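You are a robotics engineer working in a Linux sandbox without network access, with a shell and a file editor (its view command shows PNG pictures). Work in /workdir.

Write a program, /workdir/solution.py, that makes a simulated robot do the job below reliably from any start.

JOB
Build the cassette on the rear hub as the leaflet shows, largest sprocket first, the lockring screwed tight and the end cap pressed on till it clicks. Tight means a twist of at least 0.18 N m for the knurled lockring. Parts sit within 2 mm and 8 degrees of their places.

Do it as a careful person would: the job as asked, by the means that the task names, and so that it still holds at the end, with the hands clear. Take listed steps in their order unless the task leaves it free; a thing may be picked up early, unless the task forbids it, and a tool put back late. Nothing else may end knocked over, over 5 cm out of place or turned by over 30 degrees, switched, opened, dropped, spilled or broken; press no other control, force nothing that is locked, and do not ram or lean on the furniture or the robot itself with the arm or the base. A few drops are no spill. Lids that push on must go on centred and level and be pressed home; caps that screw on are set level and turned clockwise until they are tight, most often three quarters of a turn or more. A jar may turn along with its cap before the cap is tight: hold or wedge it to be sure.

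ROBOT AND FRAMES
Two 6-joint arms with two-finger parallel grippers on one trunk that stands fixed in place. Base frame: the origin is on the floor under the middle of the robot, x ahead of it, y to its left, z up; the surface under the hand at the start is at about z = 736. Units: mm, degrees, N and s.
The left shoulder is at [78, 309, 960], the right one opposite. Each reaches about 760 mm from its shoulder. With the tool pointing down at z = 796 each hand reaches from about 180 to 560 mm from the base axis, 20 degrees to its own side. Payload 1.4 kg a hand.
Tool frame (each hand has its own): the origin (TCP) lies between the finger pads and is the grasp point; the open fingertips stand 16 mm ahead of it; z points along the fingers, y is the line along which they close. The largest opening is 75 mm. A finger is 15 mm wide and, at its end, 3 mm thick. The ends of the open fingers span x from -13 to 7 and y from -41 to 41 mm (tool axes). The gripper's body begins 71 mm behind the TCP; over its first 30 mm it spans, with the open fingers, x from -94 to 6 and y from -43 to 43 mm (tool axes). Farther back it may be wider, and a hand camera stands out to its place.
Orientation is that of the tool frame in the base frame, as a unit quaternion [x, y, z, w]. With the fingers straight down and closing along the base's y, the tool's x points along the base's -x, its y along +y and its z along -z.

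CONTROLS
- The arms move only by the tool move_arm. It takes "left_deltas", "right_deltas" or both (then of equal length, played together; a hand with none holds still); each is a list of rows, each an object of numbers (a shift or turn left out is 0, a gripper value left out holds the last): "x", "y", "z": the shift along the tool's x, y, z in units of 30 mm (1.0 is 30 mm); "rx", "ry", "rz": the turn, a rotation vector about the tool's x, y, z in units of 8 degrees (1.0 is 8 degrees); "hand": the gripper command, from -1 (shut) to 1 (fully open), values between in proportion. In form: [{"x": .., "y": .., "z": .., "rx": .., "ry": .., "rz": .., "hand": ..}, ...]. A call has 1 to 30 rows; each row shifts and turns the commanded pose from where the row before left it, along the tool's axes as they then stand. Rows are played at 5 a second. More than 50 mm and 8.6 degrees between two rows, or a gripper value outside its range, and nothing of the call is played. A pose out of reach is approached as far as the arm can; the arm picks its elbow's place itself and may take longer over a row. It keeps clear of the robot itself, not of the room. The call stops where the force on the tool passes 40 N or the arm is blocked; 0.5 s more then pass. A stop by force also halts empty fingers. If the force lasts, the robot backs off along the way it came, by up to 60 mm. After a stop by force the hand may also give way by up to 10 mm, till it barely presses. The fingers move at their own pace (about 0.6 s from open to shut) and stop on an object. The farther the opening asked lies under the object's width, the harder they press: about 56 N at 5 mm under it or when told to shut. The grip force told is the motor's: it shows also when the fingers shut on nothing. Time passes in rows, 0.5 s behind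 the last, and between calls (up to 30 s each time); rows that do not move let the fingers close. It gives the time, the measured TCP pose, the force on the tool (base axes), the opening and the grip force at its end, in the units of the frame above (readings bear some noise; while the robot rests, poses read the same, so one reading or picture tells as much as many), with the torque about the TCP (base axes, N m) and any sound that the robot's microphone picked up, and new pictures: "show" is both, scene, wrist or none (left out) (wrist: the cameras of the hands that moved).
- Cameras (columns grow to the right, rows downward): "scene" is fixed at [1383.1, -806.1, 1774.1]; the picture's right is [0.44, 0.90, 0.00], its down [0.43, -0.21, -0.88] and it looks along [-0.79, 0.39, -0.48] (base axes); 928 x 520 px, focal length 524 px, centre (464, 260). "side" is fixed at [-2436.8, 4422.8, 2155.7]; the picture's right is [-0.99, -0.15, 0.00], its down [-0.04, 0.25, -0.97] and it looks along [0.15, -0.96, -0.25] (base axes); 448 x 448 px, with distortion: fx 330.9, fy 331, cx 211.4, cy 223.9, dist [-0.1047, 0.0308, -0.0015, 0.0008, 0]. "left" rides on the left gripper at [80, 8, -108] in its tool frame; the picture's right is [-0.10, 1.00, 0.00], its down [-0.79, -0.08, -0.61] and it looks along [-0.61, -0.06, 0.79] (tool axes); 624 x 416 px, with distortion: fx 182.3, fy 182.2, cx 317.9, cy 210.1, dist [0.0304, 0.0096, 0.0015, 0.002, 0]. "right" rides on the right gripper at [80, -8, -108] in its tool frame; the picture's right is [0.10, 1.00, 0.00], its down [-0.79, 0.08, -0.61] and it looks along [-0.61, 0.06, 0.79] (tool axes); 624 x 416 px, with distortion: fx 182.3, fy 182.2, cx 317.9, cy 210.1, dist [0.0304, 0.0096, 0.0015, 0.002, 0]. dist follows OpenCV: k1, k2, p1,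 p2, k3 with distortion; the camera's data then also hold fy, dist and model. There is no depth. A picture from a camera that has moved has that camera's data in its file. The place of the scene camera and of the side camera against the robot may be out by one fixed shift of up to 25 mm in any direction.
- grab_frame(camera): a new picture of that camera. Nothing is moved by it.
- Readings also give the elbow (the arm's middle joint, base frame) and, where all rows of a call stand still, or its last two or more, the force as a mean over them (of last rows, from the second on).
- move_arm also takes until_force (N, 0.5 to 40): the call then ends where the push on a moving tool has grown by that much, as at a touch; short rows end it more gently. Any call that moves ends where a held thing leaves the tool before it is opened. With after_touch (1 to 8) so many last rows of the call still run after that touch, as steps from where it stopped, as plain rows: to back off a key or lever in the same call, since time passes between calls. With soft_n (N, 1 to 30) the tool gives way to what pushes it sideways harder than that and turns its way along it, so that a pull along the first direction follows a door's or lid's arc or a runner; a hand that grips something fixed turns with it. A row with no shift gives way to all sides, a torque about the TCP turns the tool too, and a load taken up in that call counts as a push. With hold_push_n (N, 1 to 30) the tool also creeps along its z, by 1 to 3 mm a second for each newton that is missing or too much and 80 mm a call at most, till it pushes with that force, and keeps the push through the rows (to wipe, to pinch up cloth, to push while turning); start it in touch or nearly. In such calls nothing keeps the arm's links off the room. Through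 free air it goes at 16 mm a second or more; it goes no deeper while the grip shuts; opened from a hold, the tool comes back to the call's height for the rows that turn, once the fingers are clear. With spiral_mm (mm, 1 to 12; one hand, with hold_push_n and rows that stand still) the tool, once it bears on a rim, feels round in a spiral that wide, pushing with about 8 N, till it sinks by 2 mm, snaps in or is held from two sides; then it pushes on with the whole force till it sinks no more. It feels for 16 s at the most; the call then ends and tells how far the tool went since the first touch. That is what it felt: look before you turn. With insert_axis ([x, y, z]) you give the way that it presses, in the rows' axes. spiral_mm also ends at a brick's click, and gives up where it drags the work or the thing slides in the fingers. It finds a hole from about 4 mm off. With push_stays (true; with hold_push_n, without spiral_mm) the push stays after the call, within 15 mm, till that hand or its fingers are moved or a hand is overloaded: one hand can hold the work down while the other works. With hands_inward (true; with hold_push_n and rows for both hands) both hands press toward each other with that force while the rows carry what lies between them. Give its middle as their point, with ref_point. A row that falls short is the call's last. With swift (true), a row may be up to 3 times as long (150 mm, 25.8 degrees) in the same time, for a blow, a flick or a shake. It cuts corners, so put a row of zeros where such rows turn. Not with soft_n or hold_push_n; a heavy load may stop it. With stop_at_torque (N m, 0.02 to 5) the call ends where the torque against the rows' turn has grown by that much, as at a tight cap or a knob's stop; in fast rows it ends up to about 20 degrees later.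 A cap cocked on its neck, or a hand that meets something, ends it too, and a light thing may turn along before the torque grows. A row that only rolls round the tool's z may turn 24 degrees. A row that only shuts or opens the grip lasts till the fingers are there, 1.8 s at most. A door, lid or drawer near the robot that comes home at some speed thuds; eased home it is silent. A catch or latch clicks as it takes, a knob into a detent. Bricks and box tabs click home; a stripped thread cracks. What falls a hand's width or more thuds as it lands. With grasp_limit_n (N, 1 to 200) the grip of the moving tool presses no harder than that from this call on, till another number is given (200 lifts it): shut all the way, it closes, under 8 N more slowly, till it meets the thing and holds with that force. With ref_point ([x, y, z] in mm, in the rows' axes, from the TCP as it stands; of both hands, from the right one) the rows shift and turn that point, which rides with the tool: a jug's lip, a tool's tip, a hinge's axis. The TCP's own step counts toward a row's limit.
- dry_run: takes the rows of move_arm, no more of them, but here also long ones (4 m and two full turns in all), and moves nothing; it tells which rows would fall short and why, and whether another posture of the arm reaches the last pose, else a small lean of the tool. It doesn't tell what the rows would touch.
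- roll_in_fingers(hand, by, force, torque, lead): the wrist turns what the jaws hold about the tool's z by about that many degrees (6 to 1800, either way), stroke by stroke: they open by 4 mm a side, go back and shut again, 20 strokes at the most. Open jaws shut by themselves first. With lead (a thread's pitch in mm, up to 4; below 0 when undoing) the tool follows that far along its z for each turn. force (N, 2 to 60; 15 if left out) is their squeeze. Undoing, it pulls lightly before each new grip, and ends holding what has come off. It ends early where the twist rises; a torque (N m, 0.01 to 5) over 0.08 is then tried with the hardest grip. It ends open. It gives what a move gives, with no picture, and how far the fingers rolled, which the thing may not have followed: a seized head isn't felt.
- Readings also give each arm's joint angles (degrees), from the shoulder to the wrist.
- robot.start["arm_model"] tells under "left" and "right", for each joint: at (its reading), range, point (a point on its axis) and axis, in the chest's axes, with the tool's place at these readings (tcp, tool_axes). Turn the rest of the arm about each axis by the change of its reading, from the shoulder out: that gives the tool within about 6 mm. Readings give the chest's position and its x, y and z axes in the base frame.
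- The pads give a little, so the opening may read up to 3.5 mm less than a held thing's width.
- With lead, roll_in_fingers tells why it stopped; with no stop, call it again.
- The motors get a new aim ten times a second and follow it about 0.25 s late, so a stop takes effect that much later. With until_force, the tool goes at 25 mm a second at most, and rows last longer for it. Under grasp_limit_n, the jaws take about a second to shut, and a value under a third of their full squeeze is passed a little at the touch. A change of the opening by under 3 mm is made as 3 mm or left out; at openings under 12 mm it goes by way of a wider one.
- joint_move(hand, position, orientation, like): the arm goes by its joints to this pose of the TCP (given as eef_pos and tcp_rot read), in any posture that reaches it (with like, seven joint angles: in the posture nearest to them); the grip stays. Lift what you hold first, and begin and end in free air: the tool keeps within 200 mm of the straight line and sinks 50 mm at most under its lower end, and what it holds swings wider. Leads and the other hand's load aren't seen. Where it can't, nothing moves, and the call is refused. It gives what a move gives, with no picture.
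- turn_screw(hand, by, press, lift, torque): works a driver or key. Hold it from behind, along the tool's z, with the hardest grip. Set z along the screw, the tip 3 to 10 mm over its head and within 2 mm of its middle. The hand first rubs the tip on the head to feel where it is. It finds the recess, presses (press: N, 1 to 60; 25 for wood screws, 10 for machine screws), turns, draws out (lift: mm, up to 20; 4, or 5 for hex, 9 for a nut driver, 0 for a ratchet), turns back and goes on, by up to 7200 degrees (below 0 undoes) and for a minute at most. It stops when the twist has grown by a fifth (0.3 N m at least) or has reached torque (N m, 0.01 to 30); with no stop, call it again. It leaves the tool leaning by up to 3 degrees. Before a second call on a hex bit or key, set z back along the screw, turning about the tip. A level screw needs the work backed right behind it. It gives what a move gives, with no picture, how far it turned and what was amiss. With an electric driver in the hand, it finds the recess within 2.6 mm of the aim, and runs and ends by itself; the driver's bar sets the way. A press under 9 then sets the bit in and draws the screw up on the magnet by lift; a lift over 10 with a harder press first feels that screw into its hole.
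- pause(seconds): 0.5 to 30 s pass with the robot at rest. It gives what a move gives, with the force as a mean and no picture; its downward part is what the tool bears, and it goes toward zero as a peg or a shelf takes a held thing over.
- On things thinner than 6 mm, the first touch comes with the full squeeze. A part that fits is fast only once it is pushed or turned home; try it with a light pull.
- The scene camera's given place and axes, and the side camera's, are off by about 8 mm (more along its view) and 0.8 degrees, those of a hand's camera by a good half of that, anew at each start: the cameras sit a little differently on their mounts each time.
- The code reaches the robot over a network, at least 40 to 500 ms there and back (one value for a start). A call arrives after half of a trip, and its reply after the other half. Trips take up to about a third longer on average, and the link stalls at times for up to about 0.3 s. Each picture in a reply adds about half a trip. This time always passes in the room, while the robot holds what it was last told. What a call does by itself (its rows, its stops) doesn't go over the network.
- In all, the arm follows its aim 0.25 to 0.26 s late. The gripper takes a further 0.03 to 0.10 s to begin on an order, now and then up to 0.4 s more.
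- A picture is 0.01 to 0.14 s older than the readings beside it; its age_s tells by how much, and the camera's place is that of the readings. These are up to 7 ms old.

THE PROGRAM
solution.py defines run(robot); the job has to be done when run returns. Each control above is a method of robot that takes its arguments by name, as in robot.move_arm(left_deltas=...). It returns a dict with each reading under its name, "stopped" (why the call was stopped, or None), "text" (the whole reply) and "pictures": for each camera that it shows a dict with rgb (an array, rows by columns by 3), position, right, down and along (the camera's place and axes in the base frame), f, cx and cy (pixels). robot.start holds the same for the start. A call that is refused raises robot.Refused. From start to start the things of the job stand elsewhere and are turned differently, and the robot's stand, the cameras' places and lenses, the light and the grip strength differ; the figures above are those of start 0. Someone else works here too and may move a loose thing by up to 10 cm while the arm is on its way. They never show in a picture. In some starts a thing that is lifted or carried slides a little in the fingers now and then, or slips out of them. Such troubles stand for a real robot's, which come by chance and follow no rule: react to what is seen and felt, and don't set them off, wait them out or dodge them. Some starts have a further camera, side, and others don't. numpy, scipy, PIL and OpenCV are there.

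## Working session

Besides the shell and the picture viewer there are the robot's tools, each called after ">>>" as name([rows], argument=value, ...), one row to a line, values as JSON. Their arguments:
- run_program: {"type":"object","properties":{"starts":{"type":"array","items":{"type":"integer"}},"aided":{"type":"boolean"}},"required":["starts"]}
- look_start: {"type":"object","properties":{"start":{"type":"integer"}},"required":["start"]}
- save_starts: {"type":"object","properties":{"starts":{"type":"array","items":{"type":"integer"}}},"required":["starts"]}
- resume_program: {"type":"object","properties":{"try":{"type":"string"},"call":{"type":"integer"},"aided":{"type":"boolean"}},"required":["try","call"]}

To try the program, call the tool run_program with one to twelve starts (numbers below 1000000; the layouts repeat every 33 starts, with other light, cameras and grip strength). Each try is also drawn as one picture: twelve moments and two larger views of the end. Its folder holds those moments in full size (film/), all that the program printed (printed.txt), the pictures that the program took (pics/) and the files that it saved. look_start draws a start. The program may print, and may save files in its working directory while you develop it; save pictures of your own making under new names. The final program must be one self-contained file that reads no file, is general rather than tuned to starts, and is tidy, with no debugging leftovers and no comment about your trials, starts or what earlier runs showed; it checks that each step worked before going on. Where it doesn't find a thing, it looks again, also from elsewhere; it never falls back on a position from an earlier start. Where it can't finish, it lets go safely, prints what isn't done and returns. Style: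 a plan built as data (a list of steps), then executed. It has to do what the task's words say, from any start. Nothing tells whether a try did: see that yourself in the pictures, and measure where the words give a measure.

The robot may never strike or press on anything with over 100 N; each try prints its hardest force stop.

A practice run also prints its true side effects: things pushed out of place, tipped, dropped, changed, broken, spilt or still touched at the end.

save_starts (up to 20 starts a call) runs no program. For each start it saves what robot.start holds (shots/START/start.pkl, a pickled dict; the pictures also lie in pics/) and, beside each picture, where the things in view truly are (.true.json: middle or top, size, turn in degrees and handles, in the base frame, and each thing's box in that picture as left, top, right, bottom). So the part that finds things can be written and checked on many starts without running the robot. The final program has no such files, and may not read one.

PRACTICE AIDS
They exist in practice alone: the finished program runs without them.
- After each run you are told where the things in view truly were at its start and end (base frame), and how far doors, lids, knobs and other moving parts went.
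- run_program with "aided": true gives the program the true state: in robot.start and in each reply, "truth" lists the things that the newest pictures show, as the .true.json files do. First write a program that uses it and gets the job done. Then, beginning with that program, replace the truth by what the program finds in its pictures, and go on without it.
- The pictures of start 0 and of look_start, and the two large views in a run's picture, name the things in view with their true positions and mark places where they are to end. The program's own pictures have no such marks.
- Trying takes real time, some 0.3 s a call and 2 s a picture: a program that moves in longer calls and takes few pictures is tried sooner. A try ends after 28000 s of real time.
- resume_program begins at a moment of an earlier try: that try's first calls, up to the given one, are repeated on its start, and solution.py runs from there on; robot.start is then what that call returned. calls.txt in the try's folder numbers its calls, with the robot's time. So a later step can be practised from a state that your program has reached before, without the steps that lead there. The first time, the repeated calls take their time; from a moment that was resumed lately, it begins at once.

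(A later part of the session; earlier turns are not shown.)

```bash
cd /workdir; ls; wc -l src/*.py; cat src/p1.py src/p2.py
```

```text
dev
pics
runs
shots
solution.py
src
src_v1
src_v2
start0
v
  106 src/p1.py
  189 src/p2.py
  251 src/p3.py
  182 src/p4.py
  605 src/p5.py
 1333 total
"""Build the cassette on the rear hub, as the leaflet shows.

Everything is planned in the board frame: its origin lies on the hub's axis on
top of the parts board, x points away from the robot and z up (mm, degrees).
The hand cameras tell where the hands and the parts truly are, by fitting edge
models to their pictures.  While one hand works at the hub, the other watches.
"""
import itertools
from collections import namedtuple

import cv2
import numpy as np
from scipy import ndimage
from scipy.optimize import least_squares
from scipy.spatial.transform import Rotation

Step = namedtuple("Step", "action part")

PLAN = [
    Step("stack", "thick spacer"),
    Step("stack", "sprocket 17"),
    Step("stack", "thin spacer 1"),
    Step("stack", "sprocket 16"),
    Step("stack", "thin spacer 2"),
    Step("stack", "sprocket 15"),
    Step("stack", "thin spacer 3"),
    Step("stack", "sprocket 14"),
    Step("stack", "thin spacer 4"),
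    Step("stack", "sprocket 13"),
    Step("stack", "thin spacer 5"),
    Step("stack", "sprocket 12"),
    Step("stack", "thin spacer 6"),
    Step("stack", "sprocket 11"),
    Step("screw_on", "lockring"),
    Step("press_on", "end cap"),
]


class Failed(Exception):
    """Something did not work; the step may be tried again."""


# ------------------------------------------------------------------ geometry

UP = np.array([0.0, 0.0, 1.0])


def turn(vector):
    return Rotation.from_rotvec(np.radians(np.asarray(vector, float))).as_matrix()


def unit(v):
    return v / (np.linalg.norm(v, axis=-1, keepdims=True) + 1e-12)


def wrap(angle, period=360.0):
    return (angle + period / 2) % period - period / 2


def bearing(v):
    return np.degrees(np.arctan2(v[1], v[0]))


def polar(radius, angle, z=0.0):
    a = np.radians(angle)
    return np.stack(np.broadcast_arrays(radius * np.cos(a), radius * np.sin(a), z), -1)


def pointing(heading, tilt):
    """Tool axes for fingers that lean by tilt from straight down toward heading."""
    return turn([0, 0, heading]) @ turn([0, 180 - tilt, 0])


class Pose:
    def __init__(self, p=(0, 0, 0), R=np.eye(3)):
        self.p, self.R = np.array(p, float), R

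    def __matmul__(self, other):
        return Pose(self(other.p), self.R @ other.R)

    def __call__(self, points):
        return np.asarray(points) @ self.R.T + self.p

    def __sub__(self, other):
        """The shift and rotation vector that lead from the other pose to this one."""
        rotation = Rotation.from_matrix(self.R @ other.R.T).as_rotvec()
        return np.r_[self.p - other.p, np.degrees(rotation)]

    def __add__(self, twist):
        return Pose(self.p + twist[:3], turn(twist[3:]) @ self.R)

    def inverse(self):
        return Pose(-self.R.T @ self.p, self.R.T)

    def raised(self, height):
        return Pose(self.p + height * UP, self.R)

    @property
    def yaw(self):
        return bearing((self.R[0, 0] + self.R[1, 1], self.R[1, 0] - self.R[0, 1]))

    @property
    def lean(self):
        return np.degrees(np.arccos(min(1.0, abs(self.R[2, 2]))))


# ------------------------------------------------------- shapes of the things

Pinch = namedtuple("Pinch", "heading middle width")


class Shape:
    """A thing's edges, and the solid rings with which it hides other edges."""

    def __init__(self):
        self.rows, self.walls, self.solids = np.zeros((0, 16)), [], []

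    def edge(self, path, side, face, rounding=0.0, weight=1.0):
        """Add the edge along a fine path, between a side wall and a top or bottom face."""
        steps = np.diff(path, axis=0)
        along, ones = unit(steps), np.ones((len(steps), 1))
        rank = (len(self.rows) + np.arange(len(steps))) * 0.618034 % 1
        self.rows = np.r_[self.rows, np.c_[
            path[:-1] + steps / 2, along, side * np.cross(along, UP), ones * face * UP,
            ones * rounding, ones * weight, np.linalg.norm(steps, axis=1), rank]]
        return self

    def outline(self, corners, spacing, side=1, face=1, **style):
        for a, b in zip(corners, np.roll(corners, -1, axis=0)):
            count = max(1, round(np.linalg.norm(b - a) / spacing))
            self.edge(np.linspace(a, b, count + 1), side, face, **style)
        return self

    def ring(self, inner, outer, low, high, rounding=0.0, weight=1.0, faces=(1, -1)):
        for (radius, side), face in itertools.product(((outer, 1), (inner, -1)), faces):
            if radius:
                path = polar(radius, np.linspace(0, 360, int(4 * radius)), high if face > 0 else low)
                self.edge(path, side, face, rounding, weight)
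        if high - low >= 3:
            self.walls.append((outer, low + 1.5, high - 1.5, weight))
        self.solids.append((inner, outer, low, high))
        return self

    def edges(self, eye, focal):
        """Points, directions and weights of the edges that face the eye, a few pixels apart."""
        pixels = focal * self.rows[:, 14] / np.linalg.norm(eye - self.rows[:, :3], axis=1)
        rows = self.rows[self.rows[:, 15] < pixels * self.rows[:, 13] / 2]
        point, along, side, face, rounding = np.split(rows[:, :13], [3, 6, 9, 12], axis=1)
        a, b = ((unit(eye - point) * n).sum(1, keepdims=True) for n in (side, face))
        crease = (a > 0) & (b > 0)
        normal = unit(np.where(crease, side + face, abs(b) * side + abs(a) * face))
        weight = np.where(crease, np.where(rounding > 0.5, 0, 0.6), 1)
        found = np.c_[point + rounding * (normal - side - face), along, weight]
        found = [found[((np.maximum(a, b) > 0) & (weight > 0))[:, 0]]]
        for radius, low, high, density in self.walls:
            pixels = focal * (high - low) * np.hypot(*eye[:2]) / ((eye - high * UP) ** 2).sum()
            count = round(density * (4 + pixels / 2))
            graze = np.degrees(np.arccos(min(1.0, radius / np.hypot(*eye[:2]))))
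            for angle in (bearing(eye) - graze, bearing(eye) + graze):
                found.append(np.c_[polar(radius, angle, np.linspace(low, high, count)),
                                   np.tile([0, 0, 1, 1], (count, 1))])
        return np.concatenate(found)

    def hides(self, eye, points):
        ray = points - eye
        rise = np.where(abs(ray[:, 2]) < 1e-6, 1e-6, ray[:, 2])
        nearest = -(ray[:, :2] @ eye[:2]) / (ray[:, :2] ** 2).sum(1)
        last = 1 - 1.5 / np.linalg.norm(ray, axis=1)
        hidden = np.zeros(len(points), bool)
        for inner, outer, low, high in self.solids:
            a, b = (low + 0.25 - eye[2]) / rise, (high - 0.25 - eye[2]) / rise
            enter, leave = np.maximum(np.minimum(a, b), 0), np.minimum(np.maximum(a, b), last)
            t = np.array([np.clip(nearest, enter, leave), enter, leave])
            r = np.hypot(eye[0] + ray[:, 0] * t, eye[1] + ray[:, 1] * t)
            hidden |= (enter < leave) & (r[0] < outer - 0.25) & (r.max(0) > inner + 0.25)
        return hidden


class Thing:
    def __init__(self, shape, pose):
        self.shape, self.pose = shape, pose


class Part(Thing):
    """A loose part.  Its origin lies on its axis, in the face on which it rests."""

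    def __init__(self, name, shape, post, radius, height, teeth=0, yaw=0):
        super().__init__(shape, Pose(post, turn(yaw * UP)))
        self.name, self.radius, self.height, self.teeth = name, radius, height, teeth
        self.post, self.flat = np.array(post, float), height < 5

    def near(self, place, within):
        return np.hypot(*(self.pose.p - place)[:2]) < within

    def pinches(self):
        """Ways to pinch the part by its rim, in its own frame.  A sprocket is held by two teeth."""
        level = max(self.height / 2, self.height - 3)
        if not self.teeth:
            return [Pinch(heading, level * UP, 2 * self.radius) for heading in range(0, 360, 10)]
        tips = polar(self.radius, np.arange(self.teeth) * 360 / self.teeth, level)
        return [Pinch(bearing(a - b) - 90, (a + b) / 2, np.linalg.norm(a - b))
                for skip in {self.teeth // 2, (self.teeth + 1) // 2}
                for a, b in zip(tips, np.roll(tips, skip, axis=0))]


BOARD = np.array([[-159.5, -349, 0], [139, -349, 0], [139, 349, 0], [-159.5, 349, 0]])
STAND = np.array([[-41.3, -59, 19.75], [41.3, -59, 19.75], [41.3, 59, 19.75], [-41.3, 59, 19.75]])
POST_TOP, SHOULDER, FREEHUB_TOP, CAP_SEAT, AXLE_TOP = 12.0, 108.0, 143.0, 153.0, 162.5
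HUB, RIB_YAW, RIB_PITCH = np.zeros(3), 30.0, 60.0
SPROCKET_POSTS = {17: (92, 290), 16: (-100, 290), 15: (-4, 200), 14: (-100, 110),
                  13: (92, 110), 12: (-4, 290), 11: (-100, 200)}
THIN_POSTS = [(-105, -115), (-105, -275), (85, -275), (85, -195), (-10, -275), (-105, -195)]
THICK_POST, LOCKRING_POST, CAP_POST = (-10, -195), (-10, -115), (85, -115)


def splined(core, rib, half_width, yaw, z):
    """Corners of the outline of six ribs or notches."""
    angles = [-half_width, 0, half_width, half_width, RIB_PITCH / 2, RIB_PITCH - half_width]
    angles = (yaw + RIB_PITCH * np.arange(6)[:, None] + angles).ravel()
    return polar(np.tile([rib] * 3 + [core] * 3, 6) + 0.1, angles, z)


def sprocket(teeth):
    tip, height, half = 12.7 / (2 * np.sin(np.pi / teeth)) + 1.88, 1.85, np.pi / teeth
    flank = half - 2.9 / (tip - 3.5)
    angles = np.degrees(2 * half * np.arange(teeth)[:, None]
                        + [-flank, -1.3 / tip, 1.3 / tip, flank, half]).ravel()
    radii = tip - np.tile([3.5, 0, 0, 3.5, 5.6], teeth)
    shape = Shape()
    for face, z in ((1, height), (-1, 0)):
        shape.outline(polar(radii, angles, z), 2.2, 1, face)
        shape.outline(splined(15.5, 17.5, 16.7, 0, z), 2.2, -1, face)
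    shape.solids.append((16.0, tip - 3.5, 0, height))
    post = (*SPROCKET_POSTS[teeth], POST_TOP)
    return Part(f"sprocket {teeth}", shape, post, tip, height, teeth, yaw=23 * teeth - 90)


def spacer(name, post, height):
    return Part(name, Shape().ring(17.6, 20.5, 0, height, 1.0), (*post, POST_TOP), 20.5, height)


def make_parts():
    parts = [sprocket(teeth) for teeth in SPROCKET_POSTS]
    parts += [spacer(f"thin spacer {i + 1}", post, 3.0) for i, post in enumerate(THIN_POSTS)]
    parts += [spacer("thick spacer", THICK_POST, 4.5),
              Part("lockring", Shape().ring(8.3, 19.5, 0, 8, 0.3), (*LOCKRING_POST, 13), 19.5, 8),
              Part("end cap", Shape().ring(0, 10.4, 0, 13, 1.0), (*CAP_POST, 8), 10.4, 13)]
    return {part.name: part for part in parts}


def make_hub():
    hub = Shape().outline(STAND, 3, weight=0.15)
    hub.ring(0, 7.5, FREEHUB_TOP, AXLE_TOP, 0.9, faces=(1,))
    hub.ring(12.8, 15, SHOULDER, FREEHUB_TOP, faces=()).walls.pop()
    hub.outline(splined(15, 17.05, 15, RIB_YAW, FREEHUB_TOP - 0.5), 2)
    hub.walls.append((16.95, SHOULDER + 1, FREEHUB_TOP - 2, 1))
    hub.ring(0, 19.5, 103, SHOULDER).ring(0, 29, 99.5, 103, 0.6).ring(0, 28, 48.5, 52, 0.6, 0.5)
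    hub.solids += [(0, 16.3, SHOULDER, FREEHUB_TOP - 1), (0, 16, 20, 100), (0, 55, 0, 19)]
    return Thing(hub, Pose())


def make_board():
    """The board, followed by the posts of the flat parts."""
    things = [Thing(Shape().outline(BOARD, 3, weight=0.25), Pose())]
    for places, boss in ((SPROCKET_POSTS.values(), 14.5), (THIN_POSTS + [THICK_POST], 15.9)):
        post = Shape().ring(0, 19, 0, POST_TOP, 0.3, 0.4)
        post.ring(0, boss, POST_TOP, 14.3, 0.3, 0.4, faces=(1,))
        things += [Thing(post, Pose((*place, 0))) for place in places]
    return things


# A finger in the tool frame, y counted outward from its pad: its outline, and its hull.
FINGER_OUTLINE = np.array([
    [7.1, 22.7, -49.1], [7.1, 16.4, -34], [7.1, 7.5, -12.9], [6.9, 5.5, -1.1], [7, 2.6, 14.2],
    [6.4, 0.3, 14.7], [-4, 0.1, 14.5], [-16.5, 0.1, 0.9], [-25.6, 0.7, -9.4], [-41.9, 1.8, -27.3]])
FINGER_HULL = np.array([[7, 0, 15], [7, 3, 15], [-4, 0, 15], [-4, 3, 15], [7, 23, -49],
                        [7, 0, -75], [7, 23, -75], [-85, 0, -75], [-85, 15, -75]])
FINGER_END = np.r_[FINGER_HULL[:4], [[7, 6, 0], [-17, 0, 0], [-17, 5, 0]]]
GRIPPER_BODY = np.array(list(itertools.product((-94, 6), (-45, 45), (-71, -101))))
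FINGERTIP = np.array([7, 0, 15.5])


def both_fingers(points, gap):
    return [(points + [0, gap / 2, 0]) * [1, side, 1] for side in (1, -1)]


def finger_edges(gap):
    found = []
    for outline in both_fingers(FINGER_OUTLINE, gap):
        for a, b in zip(outline, outline[1:]):
            count = max(2, round(np.linalg.norm(b - a) / 2.2))
            found += [np.r_[a + (b - a) * (i + 0.5) / count, unit(b - a), 1] for i in range(count)]
    return np.array(found)
```

```bash
cd /workdir; cat src/p3.py
```

```text
# -------------------------------------------------------------------- vision

DIRECTIONS = 8
Fit = namedtuple("Fit", "pose support")


def best_of(fits):
    return max(fits, key=lambda found: found.support, default=Fit(None, 0.0))


def sample(image, pixels, method=cv2.INTER_CUBIC):
    return cv2.remap(image, pixels.astype(np.float32), None, method, borderMode=cv2.BORDER_REPLICATE)


class View:
    """A picture and the pose of the camera that took it."""

    def __init__(self, picture, camera):
        self.rgb, self.camera, self.lens = picture["rgb"], camera, picture["dist"]
        self.focal = np.array([picture["f"], picture["fy"]])
        self.centre = np.array([picture["cx"] - 0.45, picture["cy"] - 0.9])
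        self.size = np.array(self.rgb.shape[1::-1])
        self.covered = np.pad(np.zeros(self.size[::-1] - 10, np.uint8), 5, constant_values=1)
        opponent = np.float32([[0.33, 0.33, 0.33], [0.8, 0, -0.8], [-0.45, 0.9, -0.45]])
        smooth = cv2.GaussianBlur(self.rgb.astype(np.float32), (0, 0), 0.6)
        self.image = cv2.transform(22 * np.sqrt(smooth + 20), opponent)
        self.maps = self.edge_maps()

    def edge_maps(self):
        """How much of an edge lies near each pixel, by direction: a wide and a narrow map."""
        gx, gy = (cv2.Sobel(self.image, -1, *order, scale=1 / 8) for order in ((1, 0), (0, 1)))
        xx, xy, yy = (cv2.transform(m, np.ones((1, 3))) for m in (gx * gx, gx * gy, gy * gy))
        total = xx + yy + 1e-6
        size = np.sqrt(total)
        self.grain = float(np.percentile(size[::4, ::4], 30))
        strength = np.clip((size - 1.5 * self.grain) / 7, 0, 1) * total / cv2.dilate(total, None)
        wide, narrow = [], []
        for angle in np.arange(DIRECTIONS) * np.pi / DIRECTIONS:
            c, s = float(np.cos(angle)), float(np.sin(angle))
            share = (c * c * xx + 2 * c * s * xy + s * s * yy) / total
            edge = strength * np.square(np.square(share))
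            wide.append(cv2.GaussianBlur(cv2.dilate(edge, None), (0, 0), 1.6))
            narrow.append(cv2.GaussianBlur(edge, (0, 0), 0.6))
        return np.array(wide), np.array(narrow)

    def project(self, points):
        q = (points - self.camera.p) @ self.camera.R
        x, y = (np.clip(q[..., i] / np.maximum(q[..., 2], 1e-3), -3, 3) for i in (0, 1))
        k1, k2, p1, p2, k3 = self.lens
        r = np.minimum(x * x + y * y, 5)
        gain = 1 + r * (k1 + r * (k2 + r * k3))
        return np.stack([x * gain + 2 * p1 * x * y + p2 * (r + 2 * x * x),
                         y * gain + 2 * p2 * x * y + p1 * (r + 2 * y * y)], -1) * self.focal + self.centre

    def index(self, pixels):
        column, row = (np.clip(pixels[..., i] + 0.5, 0, self.size[i] - 1).astype(int) for i in (0, 1))
        return row, column

    def cover(self, hand, gap):
        """Leave out the part of the picture that a gripper fills."""
        for hull in both_fingers(FINGER_HULL, gap) + [GRIPPER_BODY]:
            corners = cv2.convexHull(np.round(self.project(hand(hull))).astype(np.int32))
            cv2.fillConvexPoly(self.covered, corners, 1)
            cv2.polylines(self.covered, [corners], True, 1, 3)

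    def shows(self, points):
        return self.covered[self.index(self.project(points))] == 0

    def visible_edges(self, things, scene):
        """The edges of these things, in the board frame, that nothing in the scene hides."""
        found = []
        for thing in things:
            edges = thing.shape.edges(thing.pose.inverse()(self.camera.p), self.focal[0])
            found.append(moved(edges, thing.pose))
        found = np.concatenate(found)
        found = found[self.shows(found[:, :3])]
        for thing in scene:
            local = thing.pose.inverse()
            found = found[~thing.shape.hides(local(self.camera.p), local(found[:, :3]))]
        return found

    def edges_across(self, pixels, normals, reach=4):
        """Offsets and weights of the three strongest edges along each normal."""
        steps = np.arange(-reach - 1, reach + 1.1, 0.5)
        line = pixels[:, None] + normals[:, None] * steps[:, None]
        along = (normals[:, ::-1] * [1, -1])[:, None]
        profile = sum(sample(self.image, line + k * along) for k in (-0.8, 0, 0.8)) / 3
        slope = np.linalg.norm(profile[:, 2:] - profile[:, :-2], axis=2)
        before, peak, after = slope[:, :-2], slope[:, 1:-1], slope[:, 2:]
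        offsets = steps[2:-2] + 0.25 * (before - after) / np.minimum(before - 2 * peak + after, -1e-3)
        peak = np.where((peak > before) & (peak >= after), peak, 0)
        best = np.argsort(-peak, axis=1)[:, :3]
        peak, offsets = np.take_along_axis(peak, best, 1), np.take_along_axis(offsets, best, 1)
        return offsets, np.clip((peak - 2 * self.grain) / 6, 0, 1) * peak / (peak[:, :1] + 1e-6)


def moved(edges, pose):
    return np.c_[pose(edges[:, :3]), edges[:, 3:6] @ pose.R.T, edges[:, 6]]


def spread(shift, angle):
    """Columns of twists, each one standard deviation of what a pose may be off by."""
    return np.diag(np.r_[np.broadcast_to(shift, 3), np.broadcast_to(angle, 3)].astype(float))


class Overlay:
    """Model edges laid over a view, and how they move as the model's pose does."""

    def __init__(self, view, edges, pose, doubt):
        points, along = pose(edges[:, :3]), edges[:, 3:6] @ pose.R.T
        self.view, self.weights, self.pixels = view, edges[:, 6], view.project(points)
        self.normals = unit(view.project(points + 0.1 * along) - self.pixels)[:, ::-1] * [1, -1]
        shifts = doubt.T[:, None, :3] + np.cross(np.radians(doubt.T[:, None, 3:]), points - pose.p)
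        self.flow = (view.project(points + 0.01 * shifts) - self.pixels) / 0.01
        self.bins = np.round(bearing(self.normals.T) * DIRECTIONS / 180).astype(int) % DIRECTIONS

    def scores(self, guesses, level):
        some = slice(None, None, 1 + len(self.pixels) // 400)
        pixels = self.pixels[some] + np.tensordot(guesses, self.flow[:, some], 1)
        found = self.view.maps[level][(self.bins[some], *self.view.index(pixels))]
        return found @ self.weights[some] / self.weights[some].sum()


def search(sights, pose, doubt):
    """The best pose within the doubt, to about a pixel.  Sights pair views with model edges."""
    random = np.random.default_rng(0)
    overlays = [Overlay(view, edges, pose, doubt) for view, edges in sights]
    best = np.zeros((1, doubt.shape[1]))
    for level, scatter, count in ((0, 1.2, 1500), (0, 0.5, 700), (0, 0.25, 500), (1, 0.15, 500), (1, 0.07, 300)):
        guesses = best[random.integers(len(best), size=count)]
        guesses = np.r_[best, guesses + scatter * random.normal(size=guesses.shape)]
        score = np.mean([overlay.scores(guesses, level) for overlay in overlays], axis=0)
        best = guesses[np.argsort(0.003 * (guesses ** 2).sum(1) - score)[:25]]
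    return pose + doubt @ best[0]


def refine(sights, pose, doubt):
    """Draw the model's edges onto the nearest ones in the views, to a fraction of a pixel."""
    overlays = [Overlay(view, edges, pose, doubt) for view, edges in sights]
    found = [overlay.view.edges_across(overlay.pixels, overlay.normals) for overlay in overlays]
    offsets, strengths = (np.concatenate(column) for column in zip(*found))
    slopes = np.concatenate([(overlay.flow * overlay.normals).sum(2).T for overlay in overlays])
    weights = np.concatenate([overlay.weights for overlay in overlays])
    change = np.zeros(doubt.shape[1])
    for width in (1.3, 1.1, 0.9, 0.8, 0.7, 0.6, 0.6, 0.6, 0.6):
        match = strengths * np.exp(-0.5 * ((offsets - (slopes @ change)[:, None]) / width) ** 2)
        match *= weights[:, None] / (match.sum(1, keepdims=True) + 0.2)
        change = np.linalg.solve(slopes.T * match.sum(1) @ slopes + 0.5 * np.eye(len(change)),
                                 slopes.T @ (match * offsets).sum(1))
    return Fit(pose + doubt @ change, match.sum() / weights.sum())


def fit(sights_at, pose, doubt):
    """Search and refine a pose; sights_at gives the sights to be expected of a pose."""
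    result = Fit(pose, 0.0)
    for stage in range(3):
        sights = [(view, edges) for view, edges in sights_at(result.pose) if len(edges) >= 8]
        if not sights:
            return Fit(pose, 0.0)
        result = refine(sights, result.pose, doubt) if stage else Fit(search(sights, pose, doubt), 0.0)
    return result


def fit_things(views, things, pose, doubt, scene):
    """Fit the pose of the first of the things; the others ride on it."""
    others = [thing for thing in scene if thing not in things]

    def sights_at(pose):
        ghosts = [Thing(thing.shape, pose @ things[0].pose.inverse() @ thing.pose) for thing in things]
        return [(view, moved(view.visible_edges(ghosts, others + ghosts), pose.inverse())) for view in views]
    return fit(sights_at, pose, doubt)


def fit_camera(view, scene, pivot, doubt, unsure=()):
    """Correct a view's camera by the scene it shows; the doubt is that of a pose at the pivot."""
    origin, known = Pose(pivot), [thing for thing in scene if thing not in unsure]
    sights = [(view, moved(view.visible_edges(known, scene), origin.inverse()))]
    found = fit(lambda pose: sights, origin, doubt)
    return Fit(origin @ found.pose.inverse() @ view.camera, found.support)


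def likely_places(views, part, centre, scene):
    """Poses round a centre in which a part, flat or leaning, matches edges that nothing else explains."""
    random, count = np.random.default_rng(0), 60000
    lean = random.uniform(4, 35, count) * (random.random(count) < 0.6)
    places = centre * [1, 1, 0] + polar(220 * random.random(count) ** 0.8, random.uniform(0, 360, count))
    places[:, 2] = np.where(lean > 0, part.radius * np.sin(np.radians(lean)), random.choice([-8, 0, 0, 5, 16], count))
    axes = turn(polar(lean, random.uniform(0, 360, count)))
    angles, others = np.arange(0, 360, 15), [thing for thing in scene if thing is not part]
    rims = [np.concatenate([polar(radius, angles + step, part.height) for radius in part.shape.solids[0][:2] if radius])
            for step in (0, 1)]
    score = np.zeros(count)
    for view in views:
        explained = np.zeros_like(view.maps[0])
        known = Overlay(view, view.visible_edges(others, others), Pose(), np.zeros((6, 1)))
        explained[(known.bins, *view.index(known.pixels))] = 1
        unexplained = view.maps[0] * (1 - ndimage.maximum_filter(explained, (3, 7, 7), mode="wrap")) * (1 - view.covered)
        pixels, next_pixels = (view.project(places[:, None] + rim @ axes.transpose(0, 2, 1)) for rim in rims)
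        bins = np.round((bearing((next_pixels - pixels).T).T + 90) * DIRECTIONS / 180).astype(int) % DIRECTIONS
        score += unexplained[(bins, *view.index(pixels))].mean(1)
    for _ in range(20):
        best = score.argmax()
        score[np.linalg.norm(places - places[best], axis=1) < 6] = 0
        yield Pose(places[best], axes[best])


def fit_mount(shots, nominal):
    """Where a camera truly sits on its gripper, from pictures of the fingers with their gaps."""
    origin = Pose(nominal.p)
    sights = [(View(picture, nominal), moved(finger_edges(gap), origin.inverse())) for picture, gap in shots]
    found = fit(lambda pose: sights, search(sights, origin, spread(5, 0)), spread(1.5, 0.15))
    return Fit(origin @ found.pose.inverse() @ nominal, found.support)


def find_board(view, posts, height):
    """Rough camera poses in the board frame, from a view whose camera is given in the base frame.

    The wooden posts show as warm spots on the blue board, and their pattern is matched.
    """
    cell, corner = 3.0, np.array([120, -600, height])
    grid = corner + cell * np.stack(np.meshgrid(np.arange(230), np.arange(400), 0, indexing="ij"), -1)[:, :, 0]
    pixels = view.project(grid)
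    colour = np.log(cv2.GaussianBlur(view.rgb.astype(np.float32), (0, 0), 0.7) + 12)
    warmth = sample(np.clip(colour[..., 0] - colour[..., 2], -0.6, 0.3), pixels)
    contrast = ndimage.gaussian_filter(warmth, 10 / cell) - ndimage.gaussian_filter(warmth, 30 / cell)
    spots = (contrast == ndimage.maximum_filter(contrast, 15)) & (contrast > 0.07) & view.shows(grid)
    if spots.sum() < 6:
        return []
    distance, nearest = ndimage.distance_transform_edt(~spots, cell, return_indices=True)
    closeness = np.pad(np.exp(-(distance / 16) ** 2), 130)
    matches = []
    for yaw, scale in itertools.product(range(-30, 31, 3), (0.92, 0.96, 1, 1.04, 1.08)):
        cells = np.round(scale * posts @ turn([0, 0, yaw]).T / cell).astype(int)[:, :2]
        score = sum(closeness[i:i + spots.shape[0], j:j + spots.shape[1]] for i, j in cells + 130)
        at = np.unravel_index(score.argmax(), score.shape)
        matches.append((score[at], yaw, at, cells))
    given, cameras = view.camera, []
    for _, yaw, at, cells in sorted(matches, key=lambda match: -match[0])[:4]:
        rows, columns = np.clip(cells + at, 0, np.array(spots.shape) - 1).T
        near = distance[rows, columns] < 20
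        seen = pixels[tuple(nearest[:, rows, columns])][near]
        start = Pose(grid[at] - posts[0, 2] * UP, turn([0, 0, yaw])).inverse() @ given

        def misfit(twist):
            view.camera = start + twist
            return np.r_[(view.project(posts[near]) - seen).ravel(), twist[:3] / 40, twist[3:] / 5]
        cameras.append(start + least_squares(misfit, np.zeros(6), loss="soft_l1").x)
    view.camera = given
    return cameras
```

```bash
cd /workdir; cat src/p4.py
```

```text
# ---------------------------------------------------------------------- arms

SIGN = {"left": 1, "right": -1}
UPPER_ARM, FOREARM, WRIST_LINK, WRIST = 264.0, 252.2, 74.0, np.array([-44, 0, -166.3])
CROSSBAR, COLUMN = np.array([158, np.inf, 843]), 37.0   # the trunk's front top edge; an arm's foot
FULL_GAP = 75.0
SLACK = spread(0.8, 0.25)
GOOD_SCENE = 0.47


def shoulder(side):
    return np.array([60.0, 300.0 * SIGN[side], 960.0])


def posture(side, pose):
    """For a tool pose in the base frame: the degrees left to the nearest joint limit
    (the stretched elbow is one), and the tool's twist for a degree of each joint."""
    wrist = pose(WRIST)
    out = polar(1, bearing(wrist - shoulder(side)))
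    across, root = np.array([-out[1], out[0], 0]), shoulder(side) + 20 * out
    swing = pose.R[:, 2] @ across
    link = unit(pose.R[:, 2] - swing * across)
    fifth = np.cross(across, link)
    reach = wrist - WRIST_LINK * link - root
    bend = np.arccos(np.clip((reach @ reach - UPPER_ARM ** 2 - FOREARM ** 2) / (2 * UPPER_ARM * FOREARM), -1, 1))
    lift = np.arctan2(reach @ out, reach[2]) - np.arctan2(FOREARM * np.sin(bend), UPPER_ARM + FOREARM * np.cos(bend))
    elbow = root + UPPER_ARM * (np.sin(lift) * out + np.cos(lift) * UP)
    bend, lift, swing = np.degrees([bend, lift, np.arcsin(swing)])
    nod = 166.2 - bearing((-link[2], link @ out)) - lift - bend
    margin = min(bend - 12, 160 - bend, 88 - abs(nod), 88 - abs(swing), 118 - abs(bearing(fifth @ pose.R)))
    axes = np.array([UP, across, across, across, fifth, pose.R[:, 2]])
    points = np.array([shoulder(side), root, elbow, root + reach, wrist, wrist])
    return margin, np.c_[np.cross(np.radians(axes), pose.p - points), axes].T


def between(start, goal, step, angle):
    """Evenly spaced poses from just after the start up to the goal."""
    twist = goal - start
    count = int(max(np.linalg.norm(twist[:3]) / step, np.linalg.norm(twist[3:]) / angle)) + 1
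    return [start + twist * (i + 1) / count for i in range(count)]


def gripper_balls(hand, gap):
    """Centres and radii of balls that hold the gripper, wrist and camera, fingertips apart."""
    half = gap / 2
    balls = np.array([[-12, half + 4, -20, 20], [-15, half + 8, -52, 25], [-55, half + 4, -55, 25],
                      [-20, 22, -86, 34], [-68, 22, -86, 34], [-44, 0, -130, 38],
                      [-44, 0, -175, 52], [-44, 0, -240, 55], [35, 0, -120, 25], [87, 0, -117, 32]])
    balls = np.r_[balls, balls[:5] * [1, -1, 1, 1]]
    return hand(balls[:, :3]), balls[:, 3]


class Arm:
    """An arm that is steered in the board frame.

    Its readings are off the truth.  Each picture refines a belief of where the board
    stands (x, y, z, yaw) and of each joint's offset; what is left over is the slack.
    The arm also rests a little off its aim; the trim makes up for that.
    """

    def __init__(self, job, side):
        self.job, self.side, self.sign = job, side, SIGN[side]
        self.belief, self.slack, self.covariance = np.zeros(10), np.zeros(6), None
        self.aim, self.trim, self.mount = self.reading, np.zeros(6), None

    def read(self, name):
        return self.job.reply[f"{self.side}_{name}"]

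    @property
    def reading(self):
        return Pose(self.read("eef_pos"), Rotation.from_quat(self.read("tcp_rot")).as_matrix())

    @property
    def gap(self):
        return self.read("finger_gap")

    @property
    def board(self):
        return Pose(self.belief[:3], turn(self.belief[3] * UP))

    @property
    def hand(self):
        return self.board.inverse() @ (self.reading + self.error(self.reading))

    def error(self, reading):
        return posture(self.side, reading)[1] @ self.belief[4:] + self.slack

    def reading_for(self, hand):
        true = reading = self.board @ hand
        for _ in range(3):
            reading = true + -self.error(reading)
        return reading

    def margin(self, hand):
        """The degrees left to a joint's limit or the millimetres to the trunk, whichever are fewer."""
        true = self.board @ hand
        reading = true + -self.error(true)
        centres, radii = gripper_balls(reading, FULL_GAP)
        trunk = np.minimum(np.linalg.norm(np.maximum(centres - CROSSBAR, 0), axis=1),
                           np.hypot(*(centres - shoulder(self.side))[:, :2].T) - COLUMN)
        return min(posture(self.side, reading)[0], (trunk - radii).min())

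    def heading_to(self, point):
        return bearing(point - self.board.inverse()(shoulder(self.side)))

    def sensitivity(self):
        lever = np.cross(np.radians(UP), self.reading.p - self.board.p)
        return np.c_[-np.eye(6, 3), -np.r_[lever, UP], posture(self.side, self.reading)[1]]

    def doubt(self):
        slopes = self.sensitivity()
        return np.linalg.cholesky(slopes @ self.covariance @ slopes.T + SLACK ** 2)

    def learn(self, hand):
        """Take in where a picture shows the hand to be."""
        self.slack = np.zeros(6)
        if self.covariance is None:
            yaw = (self.reading @ hand.inverse()).yaw
            self.belief = np.r_[self.reading.p - turn(yaw * UP) @ hand.p, yaw, np.zeros(6)]
            self.covariance = np.diag(np.square([30, 30, 30, 8, 0.3, 1, 1.3, 1.5, 1.5, 2.5]))
        slopes, doubt = self.sensitivity(), self.doubt()
        gain = self.covariance @ slopes.T @ np.linalg.inv(doubt @ doubt.T)
        self.belief += gain @ (self.board @ hand - self.board @ self.hand)
        self.covariance += 1e-3 * np.eye(10) - gain @ slopes @ self.covariance
        self.slack = self.board @ hand - self.board @ self.hand

    def reframe(self, origin):
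        board = self.board @ origin
        self.belief[:4] = *board.p, board.yaw

    def play(self, path, gap=None, **options):
        """Lead the aim along a path; tell why it was stopped, if it was."""
        for first in range(0, len(path), 30):
            rows = []
            for pose in path[first:first + 30]:
                twist = (self.aim.inverse() @ pose - Pose()) / [30, 30, 30, 8, 8, 8]
                rows.append(dict(zip(("x", "y", "z", "rx", "ry", "rz"), twist.tolist())))
                self.aim = pose
            if gap is not None:
                rows[0]["hand"] = min(1.0, float(2 * gap / FULL_GAP - 1))
            reply = self.job.reply = self.job.robot.move_arm(**{f"{self.side}_deltas": rows}, **options)
            self.job.heard += [line for line in reply["text"].splitlines() if line.startswith("heard")]
            if reply["stopped"]:
                self.aim = self.reading
                return reply["stopped"]
            if "out of reach" in reply["text"]:
                self.aim = self.reading + self.trim
                return f"the {self.side} arm does not reach"
        return None

    def push(self, *poses, step=35, angle=7, **options):
        """Go through poses of the hand, where something may hold it back."""
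        path = [self.aim]
        for pose in poses:
            path += between(path[-1], self.reading_for(pose) + self.trim, step, angle)
        last = path[-1] - path[-2]
        if np.linalg.norm(last[:3]) > 6:
            path[-1:] = [path[-2] + share * last for share in (0.6, 0.9, 1)]
        return self.play(path[1:], **options)

    def move(self, *poses, **options):
        """Go through poses of the hand in free air."""
        stopped = self.push(*poses, **options)
        if stopped:
            raise Failed(stopped)
        self.trim += 0.3 * (self.aim - self.reading - self.trim)

    def settle(self, goal, within, tries=5):
        """Edge toward a pose; the joints stick and slip, so that takes several steps."""
        for _ in range(tries):
            off = goal - self.hand
            if np.linalg.norm(off[:3] / within) < 1 and np.linalg.norm(off[3:]) < 0.8:
                break
            self.move(goal)

    def open(self, gap):
        self.play([self.aim], gap)

    def picture(self):
        return self.job.robot.grab_frame(camera=self.side)["pictures"][self.side]
```

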